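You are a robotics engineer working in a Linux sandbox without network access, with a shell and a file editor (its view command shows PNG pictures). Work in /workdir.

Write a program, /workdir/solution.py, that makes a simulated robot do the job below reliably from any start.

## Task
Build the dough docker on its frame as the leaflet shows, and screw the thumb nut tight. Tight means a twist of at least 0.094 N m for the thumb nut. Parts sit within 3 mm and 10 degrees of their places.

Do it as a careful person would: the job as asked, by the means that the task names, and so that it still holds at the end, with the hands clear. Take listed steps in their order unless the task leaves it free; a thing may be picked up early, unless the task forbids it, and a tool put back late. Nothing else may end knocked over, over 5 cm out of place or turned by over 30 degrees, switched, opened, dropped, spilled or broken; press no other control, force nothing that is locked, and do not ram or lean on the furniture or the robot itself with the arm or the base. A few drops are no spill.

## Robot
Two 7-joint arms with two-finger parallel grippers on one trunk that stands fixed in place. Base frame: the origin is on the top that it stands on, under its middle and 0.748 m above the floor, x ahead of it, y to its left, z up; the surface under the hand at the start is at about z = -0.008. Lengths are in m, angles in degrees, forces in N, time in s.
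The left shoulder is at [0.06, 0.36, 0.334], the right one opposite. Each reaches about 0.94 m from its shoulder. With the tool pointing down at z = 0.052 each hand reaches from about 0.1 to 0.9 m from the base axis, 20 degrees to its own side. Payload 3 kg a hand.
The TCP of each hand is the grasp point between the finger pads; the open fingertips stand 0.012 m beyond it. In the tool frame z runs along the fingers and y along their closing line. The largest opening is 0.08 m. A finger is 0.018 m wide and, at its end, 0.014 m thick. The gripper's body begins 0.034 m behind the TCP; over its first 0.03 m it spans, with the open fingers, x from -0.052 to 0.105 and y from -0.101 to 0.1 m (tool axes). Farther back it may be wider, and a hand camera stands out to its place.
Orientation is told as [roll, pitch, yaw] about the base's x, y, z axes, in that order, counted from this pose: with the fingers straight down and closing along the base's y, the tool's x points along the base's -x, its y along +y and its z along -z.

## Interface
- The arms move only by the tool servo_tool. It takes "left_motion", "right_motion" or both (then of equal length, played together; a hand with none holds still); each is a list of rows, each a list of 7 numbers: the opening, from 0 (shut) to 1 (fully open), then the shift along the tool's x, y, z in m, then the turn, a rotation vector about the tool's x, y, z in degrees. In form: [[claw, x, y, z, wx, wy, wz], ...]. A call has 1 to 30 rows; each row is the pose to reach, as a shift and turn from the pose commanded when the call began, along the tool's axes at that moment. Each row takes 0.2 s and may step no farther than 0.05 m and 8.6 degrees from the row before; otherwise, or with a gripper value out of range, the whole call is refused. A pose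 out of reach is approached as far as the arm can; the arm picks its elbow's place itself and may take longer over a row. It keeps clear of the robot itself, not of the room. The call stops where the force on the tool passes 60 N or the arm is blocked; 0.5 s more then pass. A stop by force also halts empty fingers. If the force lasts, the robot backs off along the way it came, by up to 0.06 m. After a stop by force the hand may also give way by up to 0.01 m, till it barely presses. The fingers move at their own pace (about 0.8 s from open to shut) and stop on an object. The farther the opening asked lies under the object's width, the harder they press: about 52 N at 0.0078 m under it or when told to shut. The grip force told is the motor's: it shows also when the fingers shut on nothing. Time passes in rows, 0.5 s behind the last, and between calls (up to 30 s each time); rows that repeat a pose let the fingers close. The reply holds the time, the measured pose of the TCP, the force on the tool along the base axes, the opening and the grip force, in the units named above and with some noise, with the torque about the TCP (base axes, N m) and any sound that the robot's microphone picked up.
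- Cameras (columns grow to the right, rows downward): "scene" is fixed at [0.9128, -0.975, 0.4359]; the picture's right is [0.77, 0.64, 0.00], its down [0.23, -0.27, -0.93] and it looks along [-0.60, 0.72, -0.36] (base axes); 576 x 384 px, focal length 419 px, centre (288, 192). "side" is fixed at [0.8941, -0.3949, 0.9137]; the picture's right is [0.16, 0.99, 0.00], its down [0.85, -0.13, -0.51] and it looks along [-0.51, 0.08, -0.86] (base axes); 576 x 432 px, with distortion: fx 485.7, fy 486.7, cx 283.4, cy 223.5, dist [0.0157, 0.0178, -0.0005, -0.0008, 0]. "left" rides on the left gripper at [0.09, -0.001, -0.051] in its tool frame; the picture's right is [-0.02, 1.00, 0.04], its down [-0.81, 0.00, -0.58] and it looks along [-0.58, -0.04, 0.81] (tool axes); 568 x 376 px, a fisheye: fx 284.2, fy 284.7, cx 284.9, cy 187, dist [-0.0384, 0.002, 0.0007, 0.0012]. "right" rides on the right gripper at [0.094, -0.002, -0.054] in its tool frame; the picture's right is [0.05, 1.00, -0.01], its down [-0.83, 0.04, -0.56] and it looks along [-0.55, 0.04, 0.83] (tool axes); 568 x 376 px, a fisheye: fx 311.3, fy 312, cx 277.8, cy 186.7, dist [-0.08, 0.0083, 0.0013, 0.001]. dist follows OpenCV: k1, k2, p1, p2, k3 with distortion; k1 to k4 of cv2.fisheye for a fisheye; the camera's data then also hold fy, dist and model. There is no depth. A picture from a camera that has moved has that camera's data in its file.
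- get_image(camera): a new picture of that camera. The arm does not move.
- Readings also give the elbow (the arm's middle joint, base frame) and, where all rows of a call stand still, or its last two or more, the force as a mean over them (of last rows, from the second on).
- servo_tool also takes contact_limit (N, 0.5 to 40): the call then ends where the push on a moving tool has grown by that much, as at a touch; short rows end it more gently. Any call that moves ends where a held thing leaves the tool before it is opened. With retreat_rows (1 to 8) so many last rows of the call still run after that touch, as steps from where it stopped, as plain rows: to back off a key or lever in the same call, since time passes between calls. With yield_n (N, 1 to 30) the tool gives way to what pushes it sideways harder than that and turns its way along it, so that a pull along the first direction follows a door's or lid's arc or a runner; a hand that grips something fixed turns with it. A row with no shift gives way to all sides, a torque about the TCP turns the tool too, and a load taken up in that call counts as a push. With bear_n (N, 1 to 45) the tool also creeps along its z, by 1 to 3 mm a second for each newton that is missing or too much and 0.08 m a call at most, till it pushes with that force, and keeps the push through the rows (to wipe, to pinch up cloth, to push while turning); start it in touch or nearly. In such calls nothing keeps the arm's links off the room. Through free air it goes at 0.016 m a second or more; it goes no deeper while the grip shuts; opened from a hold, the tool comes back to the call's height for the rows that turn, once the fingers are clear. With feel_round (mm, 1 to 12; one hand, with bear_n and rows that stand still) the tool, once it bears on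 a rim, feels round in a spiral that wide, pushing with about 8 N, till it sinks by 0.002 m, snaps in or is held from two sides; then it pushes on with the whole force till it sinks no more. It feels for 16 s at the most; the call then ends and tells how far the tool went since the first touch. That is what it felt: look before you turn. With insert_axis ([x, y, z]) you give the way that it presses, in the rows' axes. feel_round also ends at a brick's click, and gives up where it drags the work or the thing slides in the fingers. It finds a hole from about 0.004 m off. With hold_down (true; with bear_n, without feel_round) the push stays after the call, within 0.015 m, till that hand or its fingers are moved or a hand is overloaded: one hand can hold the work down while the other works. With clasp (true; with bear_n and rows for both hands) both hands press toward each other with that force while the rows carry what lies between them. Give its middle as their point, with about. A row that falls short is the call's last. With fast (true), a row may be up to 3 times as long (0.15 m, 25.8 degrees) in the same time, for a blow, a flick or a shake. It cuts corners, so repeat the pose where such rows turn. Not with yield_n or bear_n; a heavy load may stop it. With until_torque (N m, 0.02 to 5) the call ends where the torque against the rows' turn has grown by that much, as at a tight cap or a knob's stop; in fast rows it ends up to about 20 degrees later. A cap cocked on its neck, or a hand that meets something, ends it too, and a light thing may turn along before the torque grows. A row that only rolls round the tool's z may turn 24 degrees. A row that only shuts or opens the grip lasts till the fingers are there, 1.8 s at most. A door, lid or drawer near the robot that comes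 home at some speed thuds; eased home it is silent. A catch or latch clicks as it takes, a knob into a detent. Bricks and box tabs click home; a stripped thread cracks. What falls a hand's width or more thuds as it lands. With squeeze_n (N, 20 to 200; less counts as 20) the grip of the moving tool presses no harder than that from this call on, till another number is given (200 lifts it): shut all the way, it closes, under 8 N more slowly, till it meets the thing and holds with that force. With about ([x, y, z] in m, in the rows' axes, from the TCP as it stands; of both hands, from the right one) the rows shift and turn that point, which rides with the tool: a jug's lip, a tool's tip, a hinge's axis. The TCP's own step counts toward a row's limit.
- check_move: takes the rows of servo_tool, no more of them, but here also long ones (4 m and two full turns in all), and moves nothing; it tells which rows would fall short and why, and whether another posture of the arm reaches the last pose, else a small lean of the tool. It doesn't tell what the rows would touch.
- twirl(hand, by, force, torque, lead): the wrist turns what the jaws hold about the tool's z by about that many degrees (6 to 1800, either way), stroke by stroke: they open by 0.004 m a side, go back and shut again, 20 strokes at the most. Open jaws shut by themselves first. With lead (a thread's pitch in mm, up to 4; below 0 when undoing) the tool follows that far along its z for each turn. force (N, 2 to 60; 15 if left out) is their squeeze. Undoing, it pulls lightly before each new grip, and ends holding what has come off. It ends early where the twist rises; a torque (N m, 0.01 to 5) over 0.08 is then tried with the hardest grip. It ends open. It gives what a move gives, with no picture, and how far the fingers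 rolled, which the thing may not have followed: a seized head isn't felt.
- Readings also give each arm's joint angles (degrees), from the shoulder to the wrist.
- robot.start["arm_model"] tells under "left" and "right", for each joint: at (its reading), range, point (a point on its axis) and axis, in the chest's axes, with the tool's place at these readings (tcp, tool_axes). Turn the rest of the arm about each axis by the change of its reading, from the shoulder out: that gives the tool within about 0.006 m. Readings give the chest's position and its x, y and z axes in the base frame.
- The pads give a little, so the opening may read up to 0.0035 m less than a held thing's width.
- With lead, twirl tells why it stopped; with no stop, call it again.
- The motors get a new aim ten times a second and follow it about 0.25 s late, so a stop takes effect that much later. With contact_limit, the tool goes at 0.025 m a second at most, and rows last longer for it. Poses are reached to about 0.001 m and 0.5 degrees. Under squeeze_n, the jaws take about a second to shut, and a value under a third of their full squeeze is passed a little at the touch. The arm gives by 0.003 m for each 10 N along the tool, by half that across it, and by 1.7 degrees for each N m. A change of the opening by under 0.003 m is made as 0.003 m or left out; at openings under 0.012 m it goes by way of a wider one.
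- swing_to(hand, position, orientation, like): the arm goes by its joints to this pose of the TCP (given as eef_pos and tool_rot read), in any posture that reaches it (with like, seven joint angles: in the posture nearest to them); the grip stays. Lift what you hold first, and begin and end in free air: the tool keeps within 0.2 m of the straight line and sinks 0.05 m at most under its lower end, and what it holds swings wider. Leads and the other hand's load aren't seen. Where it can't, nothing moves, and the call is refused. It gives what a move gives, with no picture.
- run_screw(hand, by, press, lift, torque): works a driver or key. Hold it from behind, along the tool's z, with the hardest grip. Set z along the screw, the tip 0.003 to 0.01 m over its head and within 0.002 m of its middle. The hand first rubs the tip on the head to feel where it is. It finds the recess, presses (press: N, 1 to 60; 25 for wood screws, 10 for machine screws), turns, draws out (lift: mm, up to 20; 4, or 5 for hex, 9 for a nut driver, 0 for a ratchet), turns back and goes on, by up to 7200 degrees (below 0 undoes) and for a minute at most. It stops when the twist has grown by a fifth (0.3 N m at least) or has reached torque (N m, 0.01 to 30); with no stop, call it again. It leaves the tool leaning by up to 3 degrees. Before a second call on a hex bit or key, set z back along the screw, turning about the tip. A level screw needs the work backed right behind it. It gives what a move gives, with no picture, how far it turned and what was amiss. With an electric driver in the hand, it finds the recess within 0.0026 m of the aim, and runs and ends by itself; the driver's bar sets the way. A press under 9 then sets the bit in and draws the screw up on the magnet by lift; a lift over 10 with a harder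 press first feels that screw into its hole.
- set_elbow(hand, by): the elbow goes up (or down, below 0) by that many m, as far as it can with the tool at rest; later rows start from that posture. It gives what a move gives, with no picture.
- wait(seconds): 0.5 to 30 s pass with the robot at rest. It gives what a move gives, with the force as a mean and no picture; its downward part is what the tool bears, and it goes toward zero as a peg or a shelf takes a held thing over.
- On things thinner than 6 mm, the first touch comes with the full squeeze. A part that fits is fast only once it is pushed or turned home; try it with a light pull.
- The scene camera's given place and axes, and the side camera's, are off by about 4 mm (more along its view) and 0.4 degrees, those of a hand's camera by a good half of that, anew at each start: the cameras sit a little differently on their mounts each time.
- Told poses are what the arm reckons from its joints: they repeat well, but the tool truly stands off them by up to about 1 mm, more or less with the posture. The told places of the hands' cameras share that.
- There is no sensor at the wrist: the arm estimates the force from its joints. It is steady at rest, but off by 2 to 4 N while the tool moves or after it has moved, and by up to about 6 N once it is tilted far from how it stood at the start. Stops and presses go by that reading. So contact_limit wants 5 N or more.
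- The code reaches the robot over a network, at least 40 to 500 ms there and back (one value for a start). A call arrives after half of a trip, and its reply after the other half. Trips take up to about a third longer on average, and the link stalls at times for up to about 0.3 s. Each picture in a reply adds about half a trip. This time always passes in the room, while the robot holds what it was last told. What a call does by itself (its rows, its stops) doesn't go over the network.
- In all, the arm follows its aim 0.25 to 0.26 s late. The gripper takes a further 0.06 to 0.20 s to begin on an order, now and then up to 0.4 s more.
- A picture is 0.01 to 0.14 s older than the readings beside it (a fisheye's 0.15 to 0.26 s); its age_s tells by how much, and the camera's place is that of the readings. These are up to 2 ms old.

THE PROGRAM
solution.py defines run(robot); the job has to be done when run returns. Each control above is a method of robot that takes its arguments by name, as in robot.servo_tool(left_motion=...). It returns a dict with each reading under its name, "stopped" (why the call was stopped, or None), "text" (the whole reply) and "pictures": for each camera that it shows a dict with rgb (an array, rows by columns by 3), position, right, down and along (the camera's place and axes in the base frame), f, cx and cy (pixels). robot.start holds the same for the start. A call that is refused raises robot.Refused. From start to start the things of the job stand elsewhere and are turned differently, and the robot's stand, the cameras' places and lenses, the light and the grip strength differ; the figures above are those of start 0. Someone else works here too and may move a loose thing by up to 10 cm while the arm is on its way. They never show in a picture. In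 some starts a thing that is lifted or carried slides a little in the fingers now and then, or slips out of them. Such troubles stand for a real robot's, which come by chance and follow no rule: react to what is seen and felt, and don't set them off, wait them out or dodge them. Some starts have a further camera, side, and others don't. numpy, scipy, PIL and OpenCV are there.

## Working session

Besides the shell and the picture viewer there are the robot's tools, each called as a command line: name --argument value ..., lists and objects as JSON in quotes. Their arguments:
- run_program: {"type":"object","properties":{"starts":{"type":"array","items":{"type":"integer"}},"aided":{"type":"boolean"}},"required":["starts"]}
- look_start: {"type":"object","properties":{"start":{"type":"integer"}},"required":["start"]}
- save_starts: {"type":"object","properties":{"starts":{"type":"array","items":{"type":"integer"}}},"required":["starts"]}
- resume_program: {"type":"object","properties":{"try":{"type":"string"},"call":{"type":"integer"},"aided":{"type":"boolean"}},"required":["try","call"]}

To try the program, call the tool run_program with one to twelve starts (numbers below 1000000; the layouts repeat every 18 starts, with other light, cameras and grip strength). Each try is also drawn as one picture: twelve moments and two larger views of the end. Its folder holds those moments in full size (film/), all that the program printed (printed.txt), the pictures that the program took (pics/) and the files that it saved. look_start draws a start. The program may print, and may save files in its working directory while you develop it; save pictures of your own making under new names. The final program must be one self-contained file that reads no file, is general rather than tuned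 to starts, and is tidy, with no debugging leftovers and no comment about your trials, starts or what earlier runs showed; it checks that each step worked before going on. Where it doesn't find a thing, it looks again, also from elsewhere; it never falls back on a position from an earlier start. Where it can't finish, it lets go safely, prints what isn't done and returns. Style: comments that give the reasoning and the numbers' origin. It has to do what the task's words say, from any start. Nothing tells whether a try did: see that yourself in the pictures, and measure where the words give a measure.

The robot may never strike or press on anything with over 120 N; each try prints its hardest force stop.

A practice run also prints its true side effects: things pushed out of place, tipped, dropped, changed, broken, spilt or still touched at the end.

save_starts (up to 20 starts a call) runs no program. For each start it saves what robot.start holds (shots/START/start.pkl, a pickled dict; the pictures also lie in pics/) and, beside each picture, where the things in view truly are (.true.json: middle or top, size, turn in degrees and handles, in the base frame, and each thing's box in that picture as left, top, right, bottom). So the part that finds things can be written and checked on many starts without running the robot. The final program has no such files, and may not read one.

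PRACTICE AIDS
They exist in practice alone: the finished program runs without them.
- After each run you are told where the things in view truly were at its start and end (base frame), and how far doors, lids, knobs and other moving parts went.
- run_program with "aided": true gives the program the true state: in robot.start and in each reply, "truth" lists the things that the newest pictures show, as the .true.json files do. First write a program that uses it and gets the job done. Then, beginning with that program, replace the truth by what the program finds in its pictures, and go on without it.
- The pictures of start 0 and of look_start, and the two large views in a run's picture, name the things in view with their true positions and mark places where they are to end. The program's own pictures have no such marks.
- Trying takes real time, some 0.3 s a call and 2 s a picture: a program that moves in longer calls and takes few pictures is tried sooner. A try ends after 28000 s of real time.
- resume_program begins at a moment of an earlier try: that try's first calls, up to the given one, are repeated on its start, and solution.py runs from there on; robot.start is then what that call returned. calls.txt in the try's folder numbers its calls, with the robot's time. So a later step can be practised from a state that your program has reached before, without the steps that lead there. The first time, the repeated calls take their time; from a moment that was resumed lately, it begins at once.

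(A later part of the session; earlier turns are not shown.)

```bash
cd /workdir/dev; ls; wc -l src/*; cat src/10_geometry.py src/20_views.py src/30_eye.py
```

```text
base.py
build.py
cam.py
close.py
dbg.py
ed.py
f1.py
f2.py
f3.py
f4.py
mont.py
padfit.py
rect.py
show.py
sol.py
src
stats.py
t_find.py
t_plan.py
t_plan2.py
truth.py
truthroom.py
x_elbow.py
   83 src/10_geometry.py
  140 src/20_views.py
   51 src/30_eye.py
  238 src/40_find.py
   91 src/45_outlines.py
   54 src/50_measure.py
  120 src/60_arm.py
  194 src/70_room.py
  297 src/80_job.py
 1268 total
from dataclasses import dataclass
from functools import partial
from itertools import islice

import cv2
import numpy as np
from scipy import ndimage
from scipy.spatial.distance import cdist
from scipy.spatial.transform import Rotation

UP = np.array([0.0, 0.0, 1.0])
TOOL_DOWN = np.diag([-1.0, 1.0, -1.0])      # the tool's axes at roll = pitch = yaw = 0


class GiveUp(Exception):
    """The job cannot be finished; the text says why."""


class Retry(Exception):
    """A step did not work and is to be tried afresh; the text says what was amiss."""


# ---------------------------------------------------------------------------
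# Geometry
# ---------------------------------------------------------------------------

def wrap(angle, period=360.0):
    """The angle, brought as near to zero as whole periods allow."""
    return (angle + period / 2) % period - period / 2


def heading(angle):
    """Level unit vector(s) at this angle from the base's x."""
    a = np.radians(angle)
    return np.stack([np.cos(a), np.sin(a), np.zeros_like(a)], -1)


def bearing(v):
    return np.degrees(np.arctan2(v[..., 1], v[..., 0]))


def level_distance(a, b):
    return np.linalg.norm(np.asarray(a)[..., :2] - np.asarray(b)[..., :2], axis=-1)


def unit(v):
    return v / np.maximum(np.linalg.norm(v, axis=-1, keepdims=True), 1e-9)


def at_height(p, z):
    return np.array([p[0], p[1], z])


def tool_axes(yaw, pitch=0.0, roll=0.0):
    """The tool's axes as columns. A pitch above zero raises the hand's camera side."""
    angles = np.stack(np.broadcast_arrays(roll, pitch, yaw), -1)
    return Rotation.from_euler("xyz", angles, degrees=True).as_matrix() @ TOOL_DOWN


def turn_by(rotvec):
    return Rotation.from_rotvec(rotvec, degrees=True).as_matrix()


def lattice(*axes):
    """Every combination of the given values, one to a row."""
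    return np.stack(np.meshgrid(*axes, indexing="ij"), -1).reshape(-1, len(axes)).astype(float)


def span(half, step):
    """Evenly spaced values from -half to half."""
    return np.linspace(-half, half, 2 * int(round(half / step)) + 1)


def filled(low, high, step):
    """Points all through a box, at most this far apart."""
    return lattice(*[np.linspace(a, b, int(np.ceil((b - a) / step)) + 1) for a, b in zip(low, high)])


def placed(points, origin, yaw):
    """Points given in a thing's own level axes, in the base frame."""
    return origin + points @ turn_by(yaw * UP).T


# ---------------------------------------------------------------------------
# Pictures, and fitting outlines to them
# ---------------------------------------------------------------------------

def sample(image, uv):
    """The image at these pixels, interpolated; zero outside."""
    flat = np.asarray(uv, np.float32).reshape(-1, 2)
    count = len(flat)
    # cv2.remap takes maps of under 32767 entries a side, so fold the list.
    folded = np.zeros((-(-count // 1024) * 1024, 2), np.float32)
    folded[:count] = flat
    out = cv2.remap(image, folded.reshape(-1, 1024, 2), None, cv2.INTER_LINEAR)
    return out.reshape(len(folded), -1)[:count].reshape(np.shape(uv)[:-1] + image.shape[2:])


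class View:
    """A picture with its camera's place and lens."""

    def __init__(self, picture, tcp=None, tool=None):
        self.position = np.array(picture["position"], float)
        self.axes = np.array([picture[k] for k in ("right", "down", "along")], float)
        self.focal = np.array([picture["f"], picture.get("fy", picture["f"])], float)
        self.centre = np.array([picture["cx"], picture["cy"]], float)
        self.dist = picture.get("dist")
        self.fisheye = picture.get("model") == "fisheye"
        # In logarithms, exposure and colour cast drop out of every difference.
        # The 10 grey levels that are added keep the grain of dark things small.
        rgb = np.asarray(picture["rgb"], np.float32)
        self.log = np.log(rgb + 10.0)
        self.smooth = cv2.GaussianBlur(rgb / max(float(np.median(rgb)), 20.0), (0, 0), 0.6)
        self.valid = np.zeros(rgb.shape[:2], np.float32)
        self.valid[2:-2, 2:-2] = 1.0
        if self.fisheye:        # the corners lie outside the lens's circle
            rows, columns = np.indices(rgb.shape[:2])
            radius = np.hypot(columns - self.centre[0], rows - self.centre[1])
            self.valid[radius > 0.485 * rgb.shape[1]] = 0.0
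        self.tcp, self.tool = tcp, tool     # the hand's pose, for a hand's camera

    def project(self, points):
        x, y, z = np.moveaxis((np.asarray(points) - self.position) @ self.axes.T, -1, 0)
        k = self.dist
        if self.fisheye:
            r = np.maximum(np.hypot(x, y), 1e-9)
            t = np.minimum(np.arctan2(r, z), 1.5)
            t2 = t * t
            gain = t * (1 + t2 * (k[0] + t2 * (k[1] + t2 * (k[2] + t2 * k[3])))) / r
            a, b = x * gain, y * gain
        else:
            z = np.maximum(z, 1e-6)
            a, b = np.clip(x / z, -1.2, 1.2), np.clip(y / z, -1.2, 1.2)
            if k is not None:
                r2 = a * a + b * b
                gain = 1 + r2 * (k[0] + r2 * (k[1] + r2 * k[4]))
                a, b = (a * gain + 2 * k[2] * a * b + k[3] * (r2 + 2 * a * a),
                        b * gain + 2 * k[3] * a * b + k[2] * (r2 + 2 * b * b))
        return np.stack([a, b], -1) * self.focal + self.centre

    def read(self, image, points):
        """The image at these places in the room, and whether each is in sight."""
        uv = self.project(points)
        return sample(image, uv), sample(self.valid, uv) > 0.99

    def hide(self, corners):
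        """Mark as out of sight what a convex body with these corners covers."""
        hull = cv2.convexHull(np.round(self.project(corners)).astype(np.int32))
        cv2.fillConvexPoly(self.valid, hull, 0.0)

    def hide_balls(self, centres, radii):
        """The same for balls."""
        rays = centres - self.position
        distances = np.linalg.norm(rays, axis=1)
        ahead = rays @ self.axes[2] > 0.2 * distances
        sizes = self.focal[0] * np.arcsin(np.minimum(radii / distances, 0.8))
        for (u, v), size in zip(self.project(centres[ahead]), sizes[ahead]):
            cv2.circle(self.valid, (round(u), round(v)), round(size), 0.0, -1)

    def outline(self, edges):
        """Pixels and unit normals of edges, given as pairs of points."""
        uv = self.project(edges)
        along = unit(uv[..., 1, :] - uv[..., 0, :])
        return uv[..., 0, :], along[..., ::-1] * [1.0, -1.0]

    def contrast(self, uv, normal):
        """How much the colour changes across an edge at these pixels."""
        step = sample(self.smooth, uv + 0.8 * normal) - sample(self.smooth, uv - 0.8 * normal)
        return np.linalg.norm(step, axis=-1) * (sample(self.valid, uv) > 0.99)


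def segment(a, b, count):
    """A straight edge as pairs: a point on it, and one a little farther along it."""
    a, b = np.asarray(a, float), np.asarray(b, float)
    t = np.linspace(0, 1, count)[:, None] + [0.0, 0.01]
    return a + t[..., None] * (b - a)


def arc(centre, radius, first, last, count):
    """A level arc as such pairs."""
    return centre + radius * heading(np.linspace(first, last, count)[:, None] + [0.0, 0.5])


def edge_score(view, edges):
    """0 to 1: how well outlines (one to a row of the first axes) lie on edges in the picture."""
    strength = view.contrast(*view.outline(edges))
    return np.mean(strength / (strength + 0.15), -1)


def fit_edges(views, model, guess, spread, reaches=(3.0, 2.0, 1.5, 1.5)):
    """Refine a model's parameters till its outline lies on the pictures' edges.

    model(parameters, view) gives the edges; spread is how far each parameter is
    expected to lie from the guess. Each round looks so many pixels to either side
    of the outline for the strongest change of colour, then takes a least-squares
    step in which points that disagree with the rest count for little.
    Gives the parameters and the share of the outline that was found.
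    """
    guess, spread = np.asarray(guess, float), np.asarray(spread, float)
    x = guess.copy()
    for reach in reaches:
        steps = span(reach, 0.125)
        slopes, offsets, strengths = [], [], []
        for view in views:
            uv, normal = view.outline(model(x, view))
            profile = view.contrast(uv[:, None] + steps[:, None] * normal[:, None], normal[:, None])
            best = ndimage.gaussian_filter1d(profile, 2.0, axis=1, mode="nearest").argmax(1)
            inside = (best > 0) & (best < len(steps) - 1)
            offsets.append(steps[best])
            strengths.append(profile.max(1) * inside)
            nudged = [view.project(model(x + 0.02 * d, view)[:, 0]) for d in np.diag(spread)]
            slopes.append(np.sum((np.array(nudged) - uv) * normal, -1).T / 0.02)
        slope, offset, strength = np.vstack(slopes), np.hstack(offsets), np.hstack(strengths)
        trust = strength ** 2 / (strength ** 2 + 0.08 ** 2)     # 0.08: about twice the grain
        step = np.zeros(len(x))
        for tolerance in (reach, reach / 2, 0.5, 0.5):
            weight = 4.0 * trust / (1 + ((offset - slope @ step) / tolerance) ** 2) ** 2
            step = np.linalg.solve(slope.T * weight @ slope + np.eye(len(x)),
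                                   slope.T @ (weight * offset) - (x - guess) / spread)
        x += step * spread
    return x, float(np.mean(trust * (np.abs(offset - slope @ step) < 0.75)))


# ---------------------------------------------------------------------------
# The hand's camera
# ---------------------------------------------------------------------------

def pad_edges():
    """Edges of the two black pads of the open hand (tool frame, measured in its pictures)."""
    one = np.concatenate([
        segment([0.009, 0.049, -0.003], [0.009, 0.049, 0.0085], 12),
        segment([0.009, 0.041, 0.010], [0.009, 0.048, 0.010], 10),
        segment([-0.009, 0.041, -0.0046], [-0.009, 0.046, -0.0046], 8),
        segment([-0.009, 0.040, -0.0036], [-0.009, 0.040, -0.0006], 4)])
    return np.concatenate([one, one * [1, -1, 1]])


def camera_offset(shots):
    """How far a hand's camera truly sits from its told place, in the tool frame.

    The told place is some millimetres out, more than a bore's play on the axle.
    The pads stand beside the grasp point, so once they are seen where they are,
    so is everything near the fingers.
    """
    edges = pad_edges()
    views = [View(*shot) for shot in shots]

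    def model(shift, view):
        return view.tcp + (edges + shift[..., None, None, :]) @ view.tool.T

    shifts = lattice(span(0.009, 0.0015), span(0.008, 0.0005), span(0.009, 0.0005))
    score = sum(edge_score(view, model(shifts, view)) for view in views[:3])
    shift, found = fit_edges(views, model, shifts[score.argmax()], [0.004] * 3)
    if found < 0.5:
        raise GiveUp("a hand's camera does not show its fingers")
    return -shift


def hand_view(picture, tcp, tool, opening, offset):
    """A hand camera's view from its corrected place, without what the hand covers."""
    view = View(picture, tcp, tool)
    view.position = view.position + tool @ offset
    for y in np.arange(-0.1, 0.1, 0.02):        # the palm, in slices since the lens bends its edge
        view.hide(tcp + lattice([-0.02, 0.02], [y, y + 0.02], [-0.08, -0.033]) @ tool.T)
    for side in (-1, 1):
        inner = side * opening / 2
        pad = lattice([-0.009, 0.009], inner + side * np.array([-0.0005, 0.016]), [-0.005, 0.011])
        root = lattice([-0.011, 0.011], inner + side * np.array([0.016, 0.03]), [-0.034, -0.022])
        view.hide(tcp + pad @ tool.T)
        view.hide(tcp + np.vstack([root, lattice([-0.009, 0.009], [inner + side * 0.006,
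                                                 inner + side * 0.016], [-0.004])]) @ tool.T)
    return view
```

```bash
cd /workdir/dev; cat src/40_find.py
```

```text
# ---------------------------------------------------------------------------
# The kit, and finding it by its colours
# ---------------------------------------------------------------------------

@dataclass(frozen=True)
class Kind:
    """A kind of part. Sizes are those of a kit of middling size, measured in close
    pictures; a kit is larger or smaller as a whole, by Frame.scale."""
    name: str
    radius: float       # over everything
    face: float         # radius of the round top face
    bore: float         # radius of the bore's mouth
    height: float
    gripped: float      # its width between the pads


BUSH = Kind("end bush", 0.0109, 0.0109, 0.0051, 0.0078, 0.0216)
DISC = Kind("spiked disc", 0.0262, 0.0170, 0.0051, 0.0109, 0.0497)
SPACER = Kind("spacer", 0.0094, 0.0094, 0.0049, 0.0099, 0.0188)
NUT = Kind("thumb nut", 0.0148, 0.0142, 0.0, 0.0214, 0.0285)
KINDS = (BUSH, DISC, SPACER, NUT)

# The leaflet's steps 2 to 9, from the collar up; step 10 is the nut.
STACK = [BUSH] + [DISC, SPACER] * 5 + [DISC, BUSH]

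# The frame in its stand: heights over the table, lengths from the axle toward the handle.
AXLE_RADIUS, AXLE_TOP, COLLAR_TOP = 0.0039, 0.176, 0.0338
HANDLE_HEIGHT, HANDLE_FROM, HANDLE_TO, HANDLE_RADIUS = 0.092, 0.088, 0.201, 0.0126
STAND_FROM, STAND_TO, STAND_HALF_WIDTH, STAND_HEIGHT = -0.029, 0.211, 0.0312, 0.010
RIM_FROM, RIM_HALF_WIDTH, RIM_HEIGHT = -0.018, 0.0196, 0.0224

# The leaflet's card, in shares of its width: how far its top edge lies behind and over its foot.
LEAFLET_DEPTH, LEAFLET_HEIGHT = 0.365, 0.632


@dataclass(eq=False)
class Part:
    kind: Kind
    place: np.ndarray           # the middle of its foot
    spikes: float = None        # the bearing of a disc's spike, once seen from near by
    failures: int = 0           # how often a hand came for it in vain


@dataclass
class Frame:
    foot: np.ndarray            # on the table, under the axle
    yaw: float                  # from the axle toward the handle
    scale: float = 1.0
    tip: np.ndarray = None      # the top of the axle, once seen from near by


def ramp(value, zero, one):
    return np.clip((value - zero) / (one - zero), 0.0, 1.0).astype(np.float32)


def colour_maps(view, table_z):
    """For each pixel, how much it looks like each material (0 to 1).

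    Colours are taken against the wooden top, the commonest warm colour in the picture.
    """
    if not hasattr(view, "maps"):
        colours, seen = view.read(view.log, lattice(span(0.45, 0.01) + 0.35, span(0.7, 0.01), [table_z]))
        colours = colours[seen]
        warmth = colours[:, 0] - colours[:, 2]
        wood = np.median(colours[np.abs(warmth - np.percentile(warmth, 90)) < 0.16], 0)
        red, green, blue = np.moveaxis(cv2.GaussianBlur(view.log, (0, 0), 0.6) - wood, -1, 0)
        light = (red + green + blue) / 3
        cool = ramp(blue - red, 0.12, 0.22)
        bluish = ramp(blue - red, 0.55, 0.8)
        reddish = ramp(red - green, 0.25, 0.45) * ramp(green - blue, 0.4, 0.25)
        brassy = ramp(green - blue, 0.1, 0.3)
        dark = ramp(light, -0.4, -0.65)
        view.maps = {
            "wood": (1 - cool) * (1 - reddish) * (1 - brassy) * ramp(light, -1.0, -0.7),
            "grey": cool * (1 - bluish),
            "red": reddish,
            "paper": cool * (1 - bluish) * ramp(light, -0.4, -0.2),
            BUSH: brassy,
            DISC: cool * (1 - bluish) * ramp(light, -0.25, 0.0),
            SPACER: bluish,
            NUT: dark * ramp(blue - red, 0.05, 0.15) * (1 - bluish)}
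    return view.maps


class Plan:
    """A level grid over the table, onto which pictures are laid."""

    def __init__(self, low, high, cell):
        self.cell = cell
        x, y = np.arange(low[0], high[0], cell), np.arange(low[1], high[1], cell)
        self.points = lattice(x, y, [0.0]).reshape(len(x), len(y), 3)

    def lay(self, view, material, table_z, height):
        """A material's map, for things at this height, and where the view has sight."""
        value, seen = view.read(colour_maps(view, table_z)[material], self.points + (table_z + height) * UP)
        return value * seen, seen.astype(np.float32)

    def mean(self, views, material, table_z, height):
        layers = [self.lay(view, material, table_z, height) for view in views]
        return sum(value for value, _ in layers) / (sum(seen for _, seen in layers) + 0.3)

    def over(self, layer, inside, reach):
        """The mean of a layer over a shape, with that shape's origin at every cell in turn."""
        steps = np.arange(-int(reach / self.cell) - 1, int(reach / self.cell) + 2) * self.cell
        kernel = inside(*np.meshgrid(steps, steps, indexing="ij")).astype(np.float32)
        return cv2.filter2D(layer, -1, kernel / kernel.sum(), borderType=cv2.BORDER_CONSTANT)

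    def over_ring(self, layer, inner, outer):
        return self.over(layer, lambda x, y: (np.hypot(x, y) >= inner) & (np.hypot(x, y) <= outer), outer)

    def over_strip(self, layer, yaw, along, across):
        c, s, _ = heading(yaw)

        def within(value, limits):
            return ramp(np.minimum(value - limits[0], limits[1] - value), -self.cell / 2, self.cell / 2)

        return self.over(layer, lambda x, y: within(c * x + s * y, along) * within(c * y - s * x, across),
                         np.hypot(np.abs(along).max(), np.abs(across).max()))

    def best(self, score_at, choices):
        """The highest score over all cells and choices, with its place and its choice."""
        found = []
        for choice in choices:
            score = score_at(*choice)
            cell = np.unravel_index(score.argmax(), score.shape)
            found.append((float(score[cell]), self.points[cell], choice))
        return max(found, key=lambda entry: entry[0])


BENCH_LOW, BENCH_HIGH = (-0.15, -0.9), (1.05, 0.9)      # all that the hands can reach


def find_frame(views, table_z):
    """The frame: a red handle over one end of a long grey stand. None if there is none."""
    def search(plan, choices):
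        red = plan.mean(views, "red", table_z, HANDLE_HEIGHT)
        solid = 1 - plan.mean(views, "wood", table_z, 0.006)

        def score(yaw, k):
            def standing_out(layer, first, last, half):
                inner = plan.over_strip(layer, yaw, (first, last), (-half, half))
                wider = plan.over_strip(layer, yaw, (first - 0.012, last + 0.012), (-half - 0.012, half + 0.012))
                return 0.3 * inner + inner - wider

            return (2 * standing_out(red, HANDLE_FROM * k, HANDLE_TO * k, HANDLE_RADIUS * k)
                    * standing_out(solid, STAND_FROM * k, STAND_TO * k, STAND_HALF_WIDTH * k))

        return plan.best(score, choices)

    _, place, (yaw, _) = search(Plan(BENCH_LOW, BENCH_HIGH, 0.006), lattice(np.arange(0, 360, 5), [1.0]))
    score, place, (yaw, scale) = search(Plan(place - 0.27, place + 0.27, 0.002),
                                        lattice(yaw + span(5, 1), 1 + span(0.06, 0.03)))
    return Frame(at_height(place, table_z), yaw, scale) if score > 0.15 else None


def find_leaflet(views, table_z):
    """The leaflet's foot: the wood ends along a line some 0.4 m long, and goes on past both
    its ends. Gives the line's middle, the way the leaflet faces and its width, or None."""
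    def search(plan, choices):
        wood = plan.mean(views, "wood", table_z, 0.0)
        depth = 3 * plan.cell

        def score(facing, half):
            def behind(*across):
                return plan.over_strip(wood, facing, (-depth, 0.0), across)

            step = plan.over_strip(wood, facing, (0.0, depth), (-half, half)) - behind(-half, half)
            left = behind(half, half + 0.05) - behind(half - 0.05, half)
            right = behind(-half - 0.05, -half) - behind(-half, 0.05 - half)
            return step * (np.maximum(left, 0) * np.maximum(right, 0)) ** 0.25

        return plan.best(score, choices)

    _, place, (facing, _) = search(Plan(BENCH_LOW, BENCH_HIGH, 0.01), lattice(np.arange(0, 360, 5), [0.2, 0.22]))
    score, place, (facing, half) = search(Plan(place - 0.32, place + 0.32, 0.003),
                                          lattice(facing + span(5, 1), 0.21 + span(0.03, 0.006)))
    return (at_height(place, table_z), facing, 2 * half) if score > 0.2 else None


def find_wall(views, table_z, leaflet):
    """The wall behind the leaflet: a point at its foot and the way it faces.

    Its steel skirting mirrors the wood, so the edge to look for is the skirting's top.
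    """
    foot, facing, width = leaflet
    options = lattice(facing + span(20, 1), np.arange(0.42 * width, 0.42 * width + 0.2, 0.005))
    sideways = np.concatenate([np.arange(0.25, 0.7, 0.015), -np.arange(0.25, 0.7, 0.015)])
    out, along = heading(options[:, :1]), heading(options[:, :1] + 90)
    line = foot + 0.05 * UP - options[:, 1:, None] * out + sideways[:, None] * along
    score = np.zeros(len(options))
    for view in views:
        before, seen = view.read(colour_maps(view, table_z)["wood"], line + 0.02 * out - 0.02 * UP)
        behind, also = view.read(colour_maps(view, table_z)["wood"], line + 0.02 * UP)
        score += np.sum((before - behind) * seen * also, 1)
    facing, depth = options[score.argmax()]
    return foot - depth * heading(facing), facing


def find_parts(views, table_z, scale, low=BENCH_LOW, high=BENCH_HIGH):
    """Loose parts: patches of a kind's colour and size with wood round them."""
    plan = Plan(low, high, 0.002)
    found = []
    for kind in KINDS:
        height, face, radius = 0.8 * kind.height * scale, kind.face * scale, kind.radius * scale
        total = weights = 0.0
        for view in views:
            colour, seen = plan.lay(view, kind, table_z, height)
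            wood, _ = plan.lay(view, "wood", table_z, height)
            around = (radius + 0.004, radius + 0.012)
            score = plan.over_ring(colour, kind.bore, face) - 0.8 * plan.over_ring(colour, *around)
            # A view counts by how many pixels it spends on the spot, and not at all
            # where it sees no wood near it.
            ray = plan.points + table_z * UP - view.position
            pixels = np.pi * (face * view.focal[0]) ** 2 * -ray[..., 2] / np.linalg.norm(ray, axis=-1) ** 3
            weight = (ramp(pixels, 5, 120) * ramp(plan.over_ring(wood, *around), 0.35, 0.65)
                      * ramp(plan.over_ring(seen, 0, face), 0.7, 1.0))
            total, weights = total + weight * score, weights + weight
        score = total / (weights + 0.1)
        for cell in np.argwhere((score > 0.4) & (score == ndimage.maximum_filter(score, 9))):
            found.append((score[tuple(cell)], Part(kind, plan.points[tuple(cell)] + table_z * UP)))
    parts = []
    for _, part in sorted(found, key=lambda entry: -entry[0]):
        if all(level_distance(part.place, other.place) > 0.8 * (part.kind.radius + other.kind.radius)
               for other in parts):
            parts.append(part)
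    return parts


def wood_share(views, table_z, places, radius):
    """How much bare wood shows within this radius of each place; what is out of sight is not wood."""
    spots = np.vstack([share * radius * heading(np.arange(0, 360, 30)) for share in (0.6, 1.0)])
    wood = sight = 0.0
    for view in views:
        value, seen = view.read(colour_maps(view, table_z)["wood"], places[..., None, :] + spots)
        wood, sight = wood + value * seen, sight + seen
    return np.mean(wood / np.maximum(sight, 1), -1)
```

```bash
cd /workdir/dev; cat src/45_outlines.py src/50_measure.py
```

```text
# ---------------------------------------------------------------------------
# Outlines of the kit's pieces, each in its own axes, for a camera at `eye`
# ---------------------------------------------------------------------------

def rod_edges(eye, a, b, radius, count):
    """The two sides of a round rod."""
    a, b = np.asarray(a, float), np.asarray(b, float)
    aside = np.cross(unit(b - a), eye - a)
    nearer = min(radius / max(np.linalg.norm(aside), 1e-9), 1.0)
    front = nearer * np.cross(unit(aside), unit(b - a))
    offsets = [radius * (front + side * np.sqrt(1 - nearer ** 2) * unit(aside)) for side in (-1, 1)]
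    return np.concatenate([segment(a + offset, b + offset, count) for offset in offsets])


def drum_edges(eye, radius, bottom, top, chamfer=0.0):
    """What stands out of an upright cylinder: the top's far side, the foot's near side, two flanks."""
    near = bearing(eye)
    half = np.degrees(np.arccos(min(radius / np.hypot(*eye[:2]), 1.0)))
    return np.concatenate([arc(top * UP, radius - chamfer, near + half + 10, near + 350 - half, 28),
                           arc(bottom * UP, radius, near - half, near + half, 28),
                           rod_edges(eye, (bottom + 0.001) * UP, (top - chamfer - 0.001) * UP, radius, 5)])


def part_edges(kind, eye):
    if kind is NUT:     # its head, which stands on a narrower boss
        return drum_edges(eye, kind.face, 0.0066, kind.height, chamfer=0.002)
    near = bearing(eye)
    edges = [arc(kind.height * UP, kind.bore, near - 75, near + 75, 12)]
    if kind is not DISC:
        return np.concatenate(edges + [drum_edges(eye, kind.face, 0.0, kind.height)])
    edges.append(arc(kind.height * UP, kind.face, 0, 350, 36))
    middle = kind.height / 2 * UP
    for out in heading(near - wrap(near, 30) + span(120, 30)):      # the hub hides the other spikes
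        across = unit(np.cross(out, eye - middle))
        edges += [segment(middle + 0.0185 * out + side * 0.0022 * across,
                          middle + 0.025 * out + side * 0.0013 * across, 4) for side in (-1, 1)]
        point = middle + kind.radius * out
        edges.append(segment(point - 0.0003 * across, point + 0.0003 * across, 2))
    return np.concatenate(edges)


def tip_edges(eye, length):
    """So much of the axle as is bare, from its chamfered top down."""
    near = bearing(eye)
    return np.concatenate([arc(0 * UP, 0.0031, near + 125, near + 235, 14),
                           rod_edges(eye, -0.0015 * UP, -length * UP, AXLE_RADIUS, 24)])


def frame_edges(eye):
    """The stand's plate and rim, the handle and the axle."""
    near = np.sign(eye[1])
    plate, rim = near * STAND_HALF_WIDTH, near * RIM_HALF_WIDTH
    return np.concatenate([
        segment([STAND_FROM, plate, 0], [STAND_TO, plate, 0], 40),
        segment([STAND_FROM, -plate, STAND_HEIGHT], [0.045, -plate, STAND_HEIGHT], 20),
        segment([STAND_FROM, -plate, STAND_HEIGHT], [STAND_FROM, plate, STAND_HEIGHT], 20),
        segment([STAND_TO, rim, STAND_HEIGHT], [STAND_TO, plate, STAND_HEIGHT], 6),
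        segment([STAND_TO, -rim, RIM_HEIGHT], [STAND_TO, rim, RIM_HEIGHT], 14),
        rod_edges(eye, [0.12, 0, HANDLE_HEIGHT], [0.185, 0, HANDLE_HEIGHT], HANDLE_RADIUS, 15),
        AXLE_TOP * UP + tip_edges(eye - AXLE_TOP * UP, 0.13)])


@dataclass
class Fit:
    place: np.ndarray
    axes: np.ndarray
    scale: float
    share: float        # of its outline that was found


def trials(x=(0,), y=(0,), z=(0,), pitch=(0,), yaw=(0,), scale=(0,)):
    """Changes of a shape's place (m), turn (degrees) and size to be tried, along its own axes."""
    return lattice(x, y, z, [0], pitch, yaw, scale)


def fit_shape(views, edges_for, place, axes, scale, changes, shift, turn=(0, 0, 0), size=0.0, **options):
    """Lay a shape on the pictures: take the best of the changes, then refine it.
    shift, turn and size tell how far from there it may truly be."""
    edges = {view: edges_for((view.position - place) @ axes / scale) for view in views}

    def model(x, view):
        turned = np.einsum("...ij,abj->...abi", turn_by(x[..., 3:6]), edges[view])
        return place + (x[..., None, None, :3] + (scale + x[..., None, None, 6:]) * turned) @ axes.T

    scores = [sum(edge_score(view, model(batch, view)) for view in views)
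              for batch in np.array_split(changes, 1 + len(changes) // 1000)]
    spread = np.maximum([*shift, *turn, size], 1e-6)
    x, share = fit_edges(views, model, changes[np.hstack(scores).argmax()], spread, **options)
    return Fit(place + axes @ x[:3], axes @ turn_by(x[3:6]), scale + x[6], share)


# ---------------------------------------------------------------------------
# Measuring things from near by
# ---------------------------------------------------------------------------

def measure_frame(views, frame):
    """The frame's outline, which also gives the table's height and the kit's size."""
    def shaft(eye):
        return rod_edges(eye, 0.045 * UP, 0.155 * UP, AXLE_RADIUS, 40)

    axes = turn_by(frame.yaw * UP)
    axle = fit_shape(views, shaft, frame.foot, axes, 1.0, trials(span(0.012, 0.0005), span(0.012, 0.0005)),
                     shift=(0.001, 0.001, 0))
    return fit_shape(views, frame_edges, axle.place, axes, 1.0,
                     trials(z=span(0.012, 0.001), yaw=span(4, 0.5), scale=span(0.08, 0.005)),
                     shift=(0.001, 0.001, 0.002), turn=(0, 0, 1), size=0.01)


def measure_part(view, part, scale):
    """A part on the table. The first of the fit's axes points along a spike."""
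    turns = span(13.5, 3) if part.kind is DISC else (0,)
    return fit_shape([view], partial(part_edges, part.kind), part.place, np.eye(3), scale,
                     trials(span(0.008, 0.0007), span(0.008, 0.0007), yaw=turns),
                     shift=(0.002, 0.002, 0), turn=(0, 0, 3 * (part.kind is DISC)), size=0.02)


def measure_tip(views, frame, bare):
    """The axle's tip. The frame has about a degree of play in its stand, so the tip wanders."""
    return fit_shape(views, partial(tip_edges, length=min(bare - 0.002, 0.04)), frame.tip, np.eye(3), frame.scale,
                     trials(span(0.005, 0.0004), span(0.005, 0.0004), span(0.002, 0.001)),
                     shift=(0.001, 0.001, 0.001), turn=(0.5, 0.5, 0))


def measure_held(view, kind, foot, scale):
    """A part in the upright hand, whose foot is expected at this place in the tool frame."""
    axes = view.tool @ TOOL_DOWN

    def edges(eye):     # a disc is held between its spikes
        between = turn_by(15 * UP)
        return part_edges(kind, eye @ between) @ between.T

    return fit_shape([view], edges, view.tcp + view.tool @ foot, axes, scale,
                     trials(x=span(0.012, 0.0003), pitch=span(20, 4)),
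                     shift=(0.002, 0.0005, 0.0002), turn=(1, 5, 2), size=0.02)


def measure_stacked(view, kind, frame, foot_z):
    """A part on the axle, expected with its foot at this height."""
    share = (foot_z - frame.foot[2]) / (frame.tip[2] - frame.foot[2])
    place = frame.foot + share * (frame.tip - frame.foot)
    return fit_shape([view], partial(part_edges, kind), place, turn_by(frame.yaw * UP), frame.scale,
                     trials(z=span(0.008, 0.001), yaw=span(13.5, 3) if kind is DISC else (0,)),
                     shift=(0.0004, 0.0004, 0.003), turn=(0, 0, 3 * (kind is DISC)))
```

```bash
cd /workdir/dev; cat src/60_arm.py src/70_room.py
```

```text
# ---------------------------------------------------------------------------
# The arms. A pose is [x, y, z, yaw, pitch]; its yaw is not wrapped, so that it
# also tells how far the wrist is wound.
# ---------------------------------------------------------------------------

FULL_OPENING = 0.08
FINGERTIP, FINGER_HALF_WIDTH = 0.0124, 0.009
# From the arm model: the wrist's middle lies behind the grasp point and beside the tool's axis.
WRIST_BACK, WRIST_ASIDE, UPPER_ARM, FOREARM = 0.207, 0.088, 0.3266, 0.3928


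def pose_at(place, yaw, pitch=0.0):
    return np.array([*place[:3], yaw, pitch], float)


def shifted(pose, by):
    """The pose, moved along its own tool axes."""
    return pose_at(pose[:3] + tool_axes(*pose[3:]) @ by, *pose[3:])


def steps_between(poses, length, angle):
    """Poses along the lines from one pose to the next, no farther apart than this."""
    steps = []
    for a, b in zip(poses, poses[1:]):
        count = max(np.linalg.norm(b[:3] - a[:3]) / length, np.linalg.norm(b[3:] - a[3:]) / angle, 1)
        steps.extend(np.linspace(a, b, int(np.ceil(count)) + 1)[1:])
    return np.array(steps)


class Arm:
    """One arm with its hand and camera."""

    def __init__(self, robot, side):
        self.robot, self.side = robot, side
        model = robot.start["arm_model"][side]
        self.shoulder = np.add(robot.start["chest position"], model["point"][0])
        # The last joint turns against the yaw. This is its middle, as a yaw from the arm's own bearing.
        self.unwound = -float(np.mean(model["range"][6]))
        self.opening = FULL_OPENING     # as asked; self.width is as measured
        self.offset = None              # of the camera
        self.parked = False
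        self.note(robot.start)
        self.resync()

    def note(self, reply):
        self.tcp = np.array(reply[self.side + "_eef_pos"], float)
        self.angles = np.array(reply[self.side + "_tool_rot"][::-1], float)
        self.tool = tool_axes(*self.angles)
        self.force = np.array(reply[self.side + "_force"], float)
        self.width = reply[self.side + "_grip_width"]
        return reply

    def resync(self):
        """Rows count from the pose last commanded, which no reading gives: take the measured one for it."""
        middle = self.easy_yaw(self.tcp)
        self.pose = pose_at(self.tcp, middle + wrap(self.angles[0] - middle), self.angles[1])
        self.aimed_axes = self.tool

    def easy_yaw(self, place):
        """The yaw that leaves the wrist in the middle of its range at this place."""
        return bearing(place[..., :3] - self.shoulder) + self.unwound

    def posture(self, poses):
        """Where the wrist and the elbow stand at these poses, with the elbow up."""
        along = tool_axes(poses[:, 3], poses[:, 4])[:, :, 2]
        behind = poses[:, :3] - WRIST_BACK * along
        inward = heading(bearing(self.shoulder - behind))
        wrist = behind + WRIST_ASIDE * unit(inward - np.sum(inward * along, 1, keepdims=True) * along)
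        line = wrist - self.shoulder
        length = np.linalg.norm(line, axis=1, keepdims=True)
        ahead = np.clip((length ** 2 + UPPER_ARM ** 2 - FOREARM ** 2) / (2 * length), -UPPER_ARM, UPPER_ARM)
        upward = unit(UP - line * line[:, 2:] / length ** 2)
        return wrist, self.shoulder + ahead * unit(line) + np.sqrt(UPPER_ARM ** 2 - ahead ** 2) * upward

    def may_reach(self, poses):
        """A quick test by the ranges of the elbow and the last joint; can_follow has the last word."""
        length = np.linalg.norm(self.posture(poses)[0] - self.shoulder, axis=1)
        return (length > 0.21) & (length < 0.712) & (np.abs(poses[:, 3] - self.easy_yaw(poses)) < 145)

    def rows(self, poses):
        rows, turn = [], np.zeros(3)
        for pose in poses:
            nearest = Rotation.from_matrix(self.aimed_axes.T @ tool_axes(*pose[3:])).as_rotvec(degrees=True)
            # Past half a turn, the short way round would wind the wrist the wrong way.
            turn = min((nearest, nearest - 360 * unit(nearest)), key=lambda way: np.linalg.norm(way - turn))
            shift = self.aimed_axes.T @ (pose[:3] - self.pose[:3])
            rows.append([float(value) for value in (self.opening / FULL_OPENING, *shift, *turn)])
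        return {self.side + "_motion": rows}

    def can_follow(self, poses):
        """Whether the robot says that the arm gets through these poses, clear of itself."""
        steps = steps_between([self.pose, *poses], 0.12, 45)
        steps = steps[np.linspace(0, len(steps) - 1, min(len(steps), 30)).round().astype(int)]
        return "every row is in reach" in self.robot.check_move(**self.rows(steps))["text"]

    def move(self, *poses, step=0.045, **options):
        """Go through these poses. True if the hand got there without being stopped."""
        steps = steps_between([self.pose, *poses, poses[-1]], step, 8.0)
        for batch in np.array_split(steps, -(-len(steps) // 21)):       # 21 rows stay under half a turn
            reply = self.note(self.robot.servo_tool(**self.rows(batch), **options))
            self.pose, self.aimed_axes = batch[-1], tool_axes(*batch[-1, 3:])
            short = (np.linalg.norm(self.tcp - self.pose[:3]) > 0.006
                     or np.linalg.norm(self.tool - self.aimed_axes) > 0.08)
            if reply["stopped"] or short:
                self.resync()
                return False
        return True

    def set_fingers(self, opening, **options):
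        """Open or shut the fingers with the hand at rest."""
        self.opening = float(np.clip(opening, 0.0, FULL_OPENING))
        return self.note(self.robot.servo_tool(**self.rows([self.pose] * 3), **options))

    def picture(self):
        return self.robot.get_image(camera=self.side)["pictures"][self.side]

    def look(self):
        return hand_view(self.picture(), self.tcp, self.tool, self.width, self.offset)


# ---------------------------------------------------------------------------
# Keeping clear of the room. The robot avoids only itself, so the hand, wrist
# and forearm are tested here against all that the cameras have found.
# ---------------------------------------------------------------------------

# The hand as boxes in the tool frame (measured in the fixed cameras' pictures).
HAND_BOXES = np.array([
    [(-0.022, -0.103, -0.100), (0.022, 0.103, -0.034)],     # palm
    [(-0.053, -0.023, -0.076), (-0.020, 0.023, -0.037)],    # the box on its back
    [(0.072, -0.020, -0.080), (0.110, 0.020, -0.050)],      # camera
    [(0.078, -0.020, -0.050), (0.102, 0.020, -0.041)],      # its lowest edge
    [(-0.036, -0.020, -0.100), (0.085, 0.020, -0.062)],     # its bracket
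    [(-0.040, -0.090, -0.140), (0.040, 0.090, -0.100)],     # the bulge on the arm's last link
    [(-0.044, -0.044, -0.290), (0.044, 0.044, -0.100)]])    # that link
HOVER = 0.06        # back from a grip; from here the hand's camera looks straight at the part
CARRY = 0.235       # over the table: a held part passes the tallest axle by 3 cm
LEANS = (15, 30, 43, -13, -25)      # any farther, the box or the camera would meet the table


class Room:
    """All that is known of the bench."""

    def __init__(self, shoulders):
        self.shoulders = shoulders
        self.table_z = -0.005   # till it is measured: the robot stands within about 1 cm of the top
        self.frame = self.leaflet = self.wall = None
        self.loose = []         # parts on the table
        self.stacked = []       # kinds on the axle

    def stack_top(self):
        return self.table_z + self.frame.scale * (COLLAR_TOP + sum(kind.height for kind in self.stacked))

    def fixtures(self):
        """All but the table and the loose parts, as groups of balls: (centres, radius).
        The radii include a margin for how well each thing's place is known."""
        groups = [(filled((0, 0, 0), (0, 0, 0.09), 0.015), 0.052),          # the mast between the arms
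                  (filled((-0.04, 0, 0.11), (0.04, 0, 0.11), 0.02), 0.04),
                  (np.linspace((0, 0, 0.12), (-0.06, 0, 0.6), 25), 0.03)]
        for shoulder in self.shoulders:                                     # each arm's plate and column
            foot = at_height(shoulder, self.table_z)
            groups += [(foot + filled((-0.118, -0.09, 0.005), (0.094, 0.09, 0.005), 0.014), 0.011),
                       (foot + filled((-0.06, 0, 0.03), (0, 0, 0.09), 0.03), 0.075),
                       (filled(foot + 0.12 * UP, shoulder, 0.03), 0.075)]
        k = self.frame.scale
        rod = filled((0, 0, COLLAR_TOP), (0, 0, AXLE_TOP), 0.006)
        kit = [(filled((first + 0.003, 0.003 - half, top - 0.003),          # the stand's plate and rim
                       (STAND_TO - 0.003, half - 0.003, top - 0.003), 0.0055), 0.004)
               for first, half, top in ((STAND_FROM, STAND_HALF_WIDTH, STAND_HEIGHT),
                                        (RIM_FROM, RIM_HALF_WIDTH, RIM_HEIGHT))]
        kit += [(filled((0.151, -0.015, 0.03), (0.163, 0.015, 0.097), 0.008), 0.008),         # the cradle
                (filled((0.058, 0, 0.03), (0.058, 0, HANDLE_HEIGHT), 0.006), 0.012),          # the fork
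                (filled((0.066, 0, HANDLE_HEIGHT), (HANDLE_TO - 0.007, 0, HANDLE_HEIGHT), 0.006), 0.015),
                (rod, 0.008)]
        kit += [(point + 0.019 * heading(np.arange(0, 360, 20)), 0.01) for point in rod
                if self.table_z + k * point[2] < self.stack_top() - 0.001]
        groups += [(placed(k * centres, self.frame.foot, self.frame.yaw), radius) for centres, radius in kit]
        if self.leaflet:
            foot, facing, width = self.leaflet
            up, across = filled((0, -0.5), (1, 0.5), 0.04).T
            card = np.stack([-LEAFLET_DEPTH * up, across, LEAFLET_HEIGHT * up], 1)
            flap = np.stack([-1.25 * LEAFLET_DEPTH * up, across, 0 * up], 1)
            groups.append((placed(width * np.vstack([card, flap]), foot, facing), 0.012))
        if self.wall:       # with a cable duct along it
            wall = filled((0, -0.9, 0), (0, 0.9, 1.0), 0.05)
            duct = filled((0.05, -0.9, 0.19), (0.05, 0.9, 0.28), 0.045)
            groups.append((placed(np.vstack([wall, duct]), *self.wall), 0.04))
        return groups

    def obstacles(self, without=None):
        """The centres and radii of all those balls, and of such round every loose part but one."""
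        rims = [(part.place + self.frame.scale * (part.kind.radius * heading(np.arange(0, 360, 20))
                                                  + part.kind.height * UP), 0.001)
                for part in self.loose if part is not without]
        groups = self.fixtures() + rims
        return (np.vstack([centres for centres, _ in groups]),
                np.hstack([np.full(len(centres), radius) for centres, radius in groups]))

    def note_parts(self, views):
        """Bring the list of loose parts up to date with these pictures."""
        for centres, radius in self.fixtures():
            for view in views:
                view.hide_balls(centres, radius)
        cameras = np.array([view.position[:2] for view in views])
        seen = find_parts(views, self.table_z, self.frame.scale,
                          np.maximum(cameras.min(0) - 0.5, BENCH_LOW), np.minimum(cameras.max(0) + 0.5, BENCH_HIGH))
        for part in list(self.loose):
            same = [new for new in seen if new.kind is part.kind and level_distance(new.place, part.place) < 0.018]
            if same:
                part.place = same[0].place
                seen.remove(same[0])
            elif wood_share(views, self.table_z, part.place + part.kind.height / 2 * UP, part.kind.face) > 0.85:
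                self.loose.remove(part)
        self.loose += seen


def clearance(obstacles, arm, poses, opening):
    """For each pose, the least room between the arm and an obstacle (15 mm at most)."""
    points, margins = obstacles
    inner = opening / 2
    fingers = np.array([[(-0.009, inner, -0.006), (0.009, inner + 0.015, FINGERTIP)],
                        [(-0.011, inner, -0.034), (0.011, inner + 0.029, -0.006)]])
    boxes = np.concatenate([HAND_BOXES, fingers, fingers * [1, -1, 1]])
    middles, halves = boxes.mean(1), np.abs(boxes[:, 1] - boxes[:, 0]) / 2
    result = []
    for pose, axes, wrist, elbow in zip(poses, tool_axes(poses[:, 3], poses[:, 4]), *arm.posture(poses)):
        # Wrist and forearm as balls of 6 cm; the wrist's motor bulges out to the arm's left.
        balls = np.vstack([np.linspace(wrist, elbow, 6), (wrist + pose[:3] - WRIST_BACK * axes[:, 2]) / 2,
                           wrist + 0.075 * heading(bearing(wrist - arm.shoulder) + 90)])
        room = (cdist(balls, points).min(0) - 0.06 - margins).min()
        local = (points - pose[:3]) @ axes
        near = (np.abs(local - [0.03, 0, -0.14]) - margins[:, None] < [0.1, 0.12, 0.17]).all(1)
        outside = np.abs(local[near, None] - middles) - halves
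        gaps = np.linalg.norm(np.maximum(outside, 0), axis=2) + np.minimum(outside.max(2), 0)
        result.append((gaps.min(1) - margins[near]).min(initial=min(room, 0.015)))
    return np.array(result)


def routes(room, arm, goal, without=None):
    """Ways to a pose that keep clear of the room: straight if it is near, else up, across and down."""
    def lifted(pose, z):
        """Upright over a pose, or as near to that as the arm comes with ease."""
        reach = np.clip(level_distance(pose, arm.shoulder), 0.30, 0.76)
        place = arm.shoulder + reach * heading(bearing(pose[:3] - arm.shoulder))
        return pose_at(at_height(place, max(z, pose[2])), pose[3])

    def round_the_shoulder(a, b):
        ends = np.array([a, b])[:, :3]
        reach = np.linspace(*level_distance(ends, arm.shoulder), 7)[:, None]
        poses = np.linspace(a, b, 7)
        poses[:, :2] = (arm.shoulder + reach * heading(np.linspace(*bearing(ends - arm.shoulder), 7)))[:, :2]
        return poses

    ways = [[goal]] if np.linalg.norm(goal[:3] - arm.pose[:3]) < 0.15 else []
    for height in (CARRY, CARRY + 0.1):
        a, b = (lifted(pose, room.table_z + height) for pose in (arm.pose, goal))
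        # A corner is named twice, since the arm lags its aim and would cut it.
        ways += [[a, a, b, b, goal], [a, *round_the_shoulder(a, b), b, goal]]
    obstacles = room.obstacles(without)
    for way in ways:
        poses = steps_between([arm.pose, arm.pose, *way], 0.015, 8.0)
        if arm.may_reach(poses)[len(poses) // 4:].all():
            spare = clearance(obstacles, arm, poses, max(arm.width, arm.opening))
            # Under way, keep 1 cm more room, but no more than the two ends allow near them.
            ramps = 0.002 * np.arange(-1, len(poses) - 1)
            if (spare >= np.minimum(0.01, np.minimum(min(spare[0], 0) + ramps, ramps[::-1]))).all():
                yield way


def grip_pose(place, yaw, pitch):
    """The pose that grips a part here, with the fingers' lowest corner 1 mm over the table."""
    lean = np.radians(abs(pitch))
    return pose_at(place + (FINGERTIP * np.cos(lean) + FINGER_HALF_WIDTH * np.sin(lean) + 0.001) * UP, yaw, pitch)


def hover_over(grip):
    return shifted(grip, [0, 0, -HOVER])


def opening_for(kind):
    """7 mm to spare at either side of a part."""
    return 2 * kind.radius + 0.014


def grips(room, arm, part, pitches):
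    """Poses in which an arm can get at a part, each with a cost: mostly for the room it lacks.

    The lean is about the fingers' closing line, so the pads stay upright; it lets the hand
    stand away from the handle, the leaflet or the arm's own base. A leaning hand only moves
    the part into the open, so it may also take it off the pads' middle.
    """
    obstacles = room.obstacles(part)
    middle = arm.easy_yaw(part.place)
    if part.spikes is None:     # these include the yaws that fit best beside the stand
        yaws = middle + wrap(room.frame.yaw - middle, 15) + span(135, 15)
    else:                       # each pad bears on two of a disc's twelve spikes
        yaws = middle + wrap(part.spikes + 15 - middle, 30) + span(150, 30)
    found = []
    for yaw, pitch in lattice(yaws, pitches):
        options = []
        for short in (0.0, 0.003, 0.006) if pitch and part.kind is not DISC else (0.0,):
            grip = grip_pose(part.place + short * np.sign(pitch) * heading(yaw), yaw, pitch)
            way_in = np.linspace(grip, hover_over(grip), 5)
            if not arm.may_reach(way_in).all():
                break
            spare = clearance(obstacles, arm, way_in, opening_for(part.kind)).min()
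            if spare > -0.001:
                options.append((1e5 * max(0.012 - spare, 0) ** 2 + 500 * short + 0.05 * abs(pitch)
                                + 0.01 * abs(yaw - middle) + 0.015 * abs(yaw - arm.pose[3]), grip))
            if not -0.007 < spare < 0.008:
                break
        found += sorted(options, key=lambda option: option[0])[:1]
    return found
```

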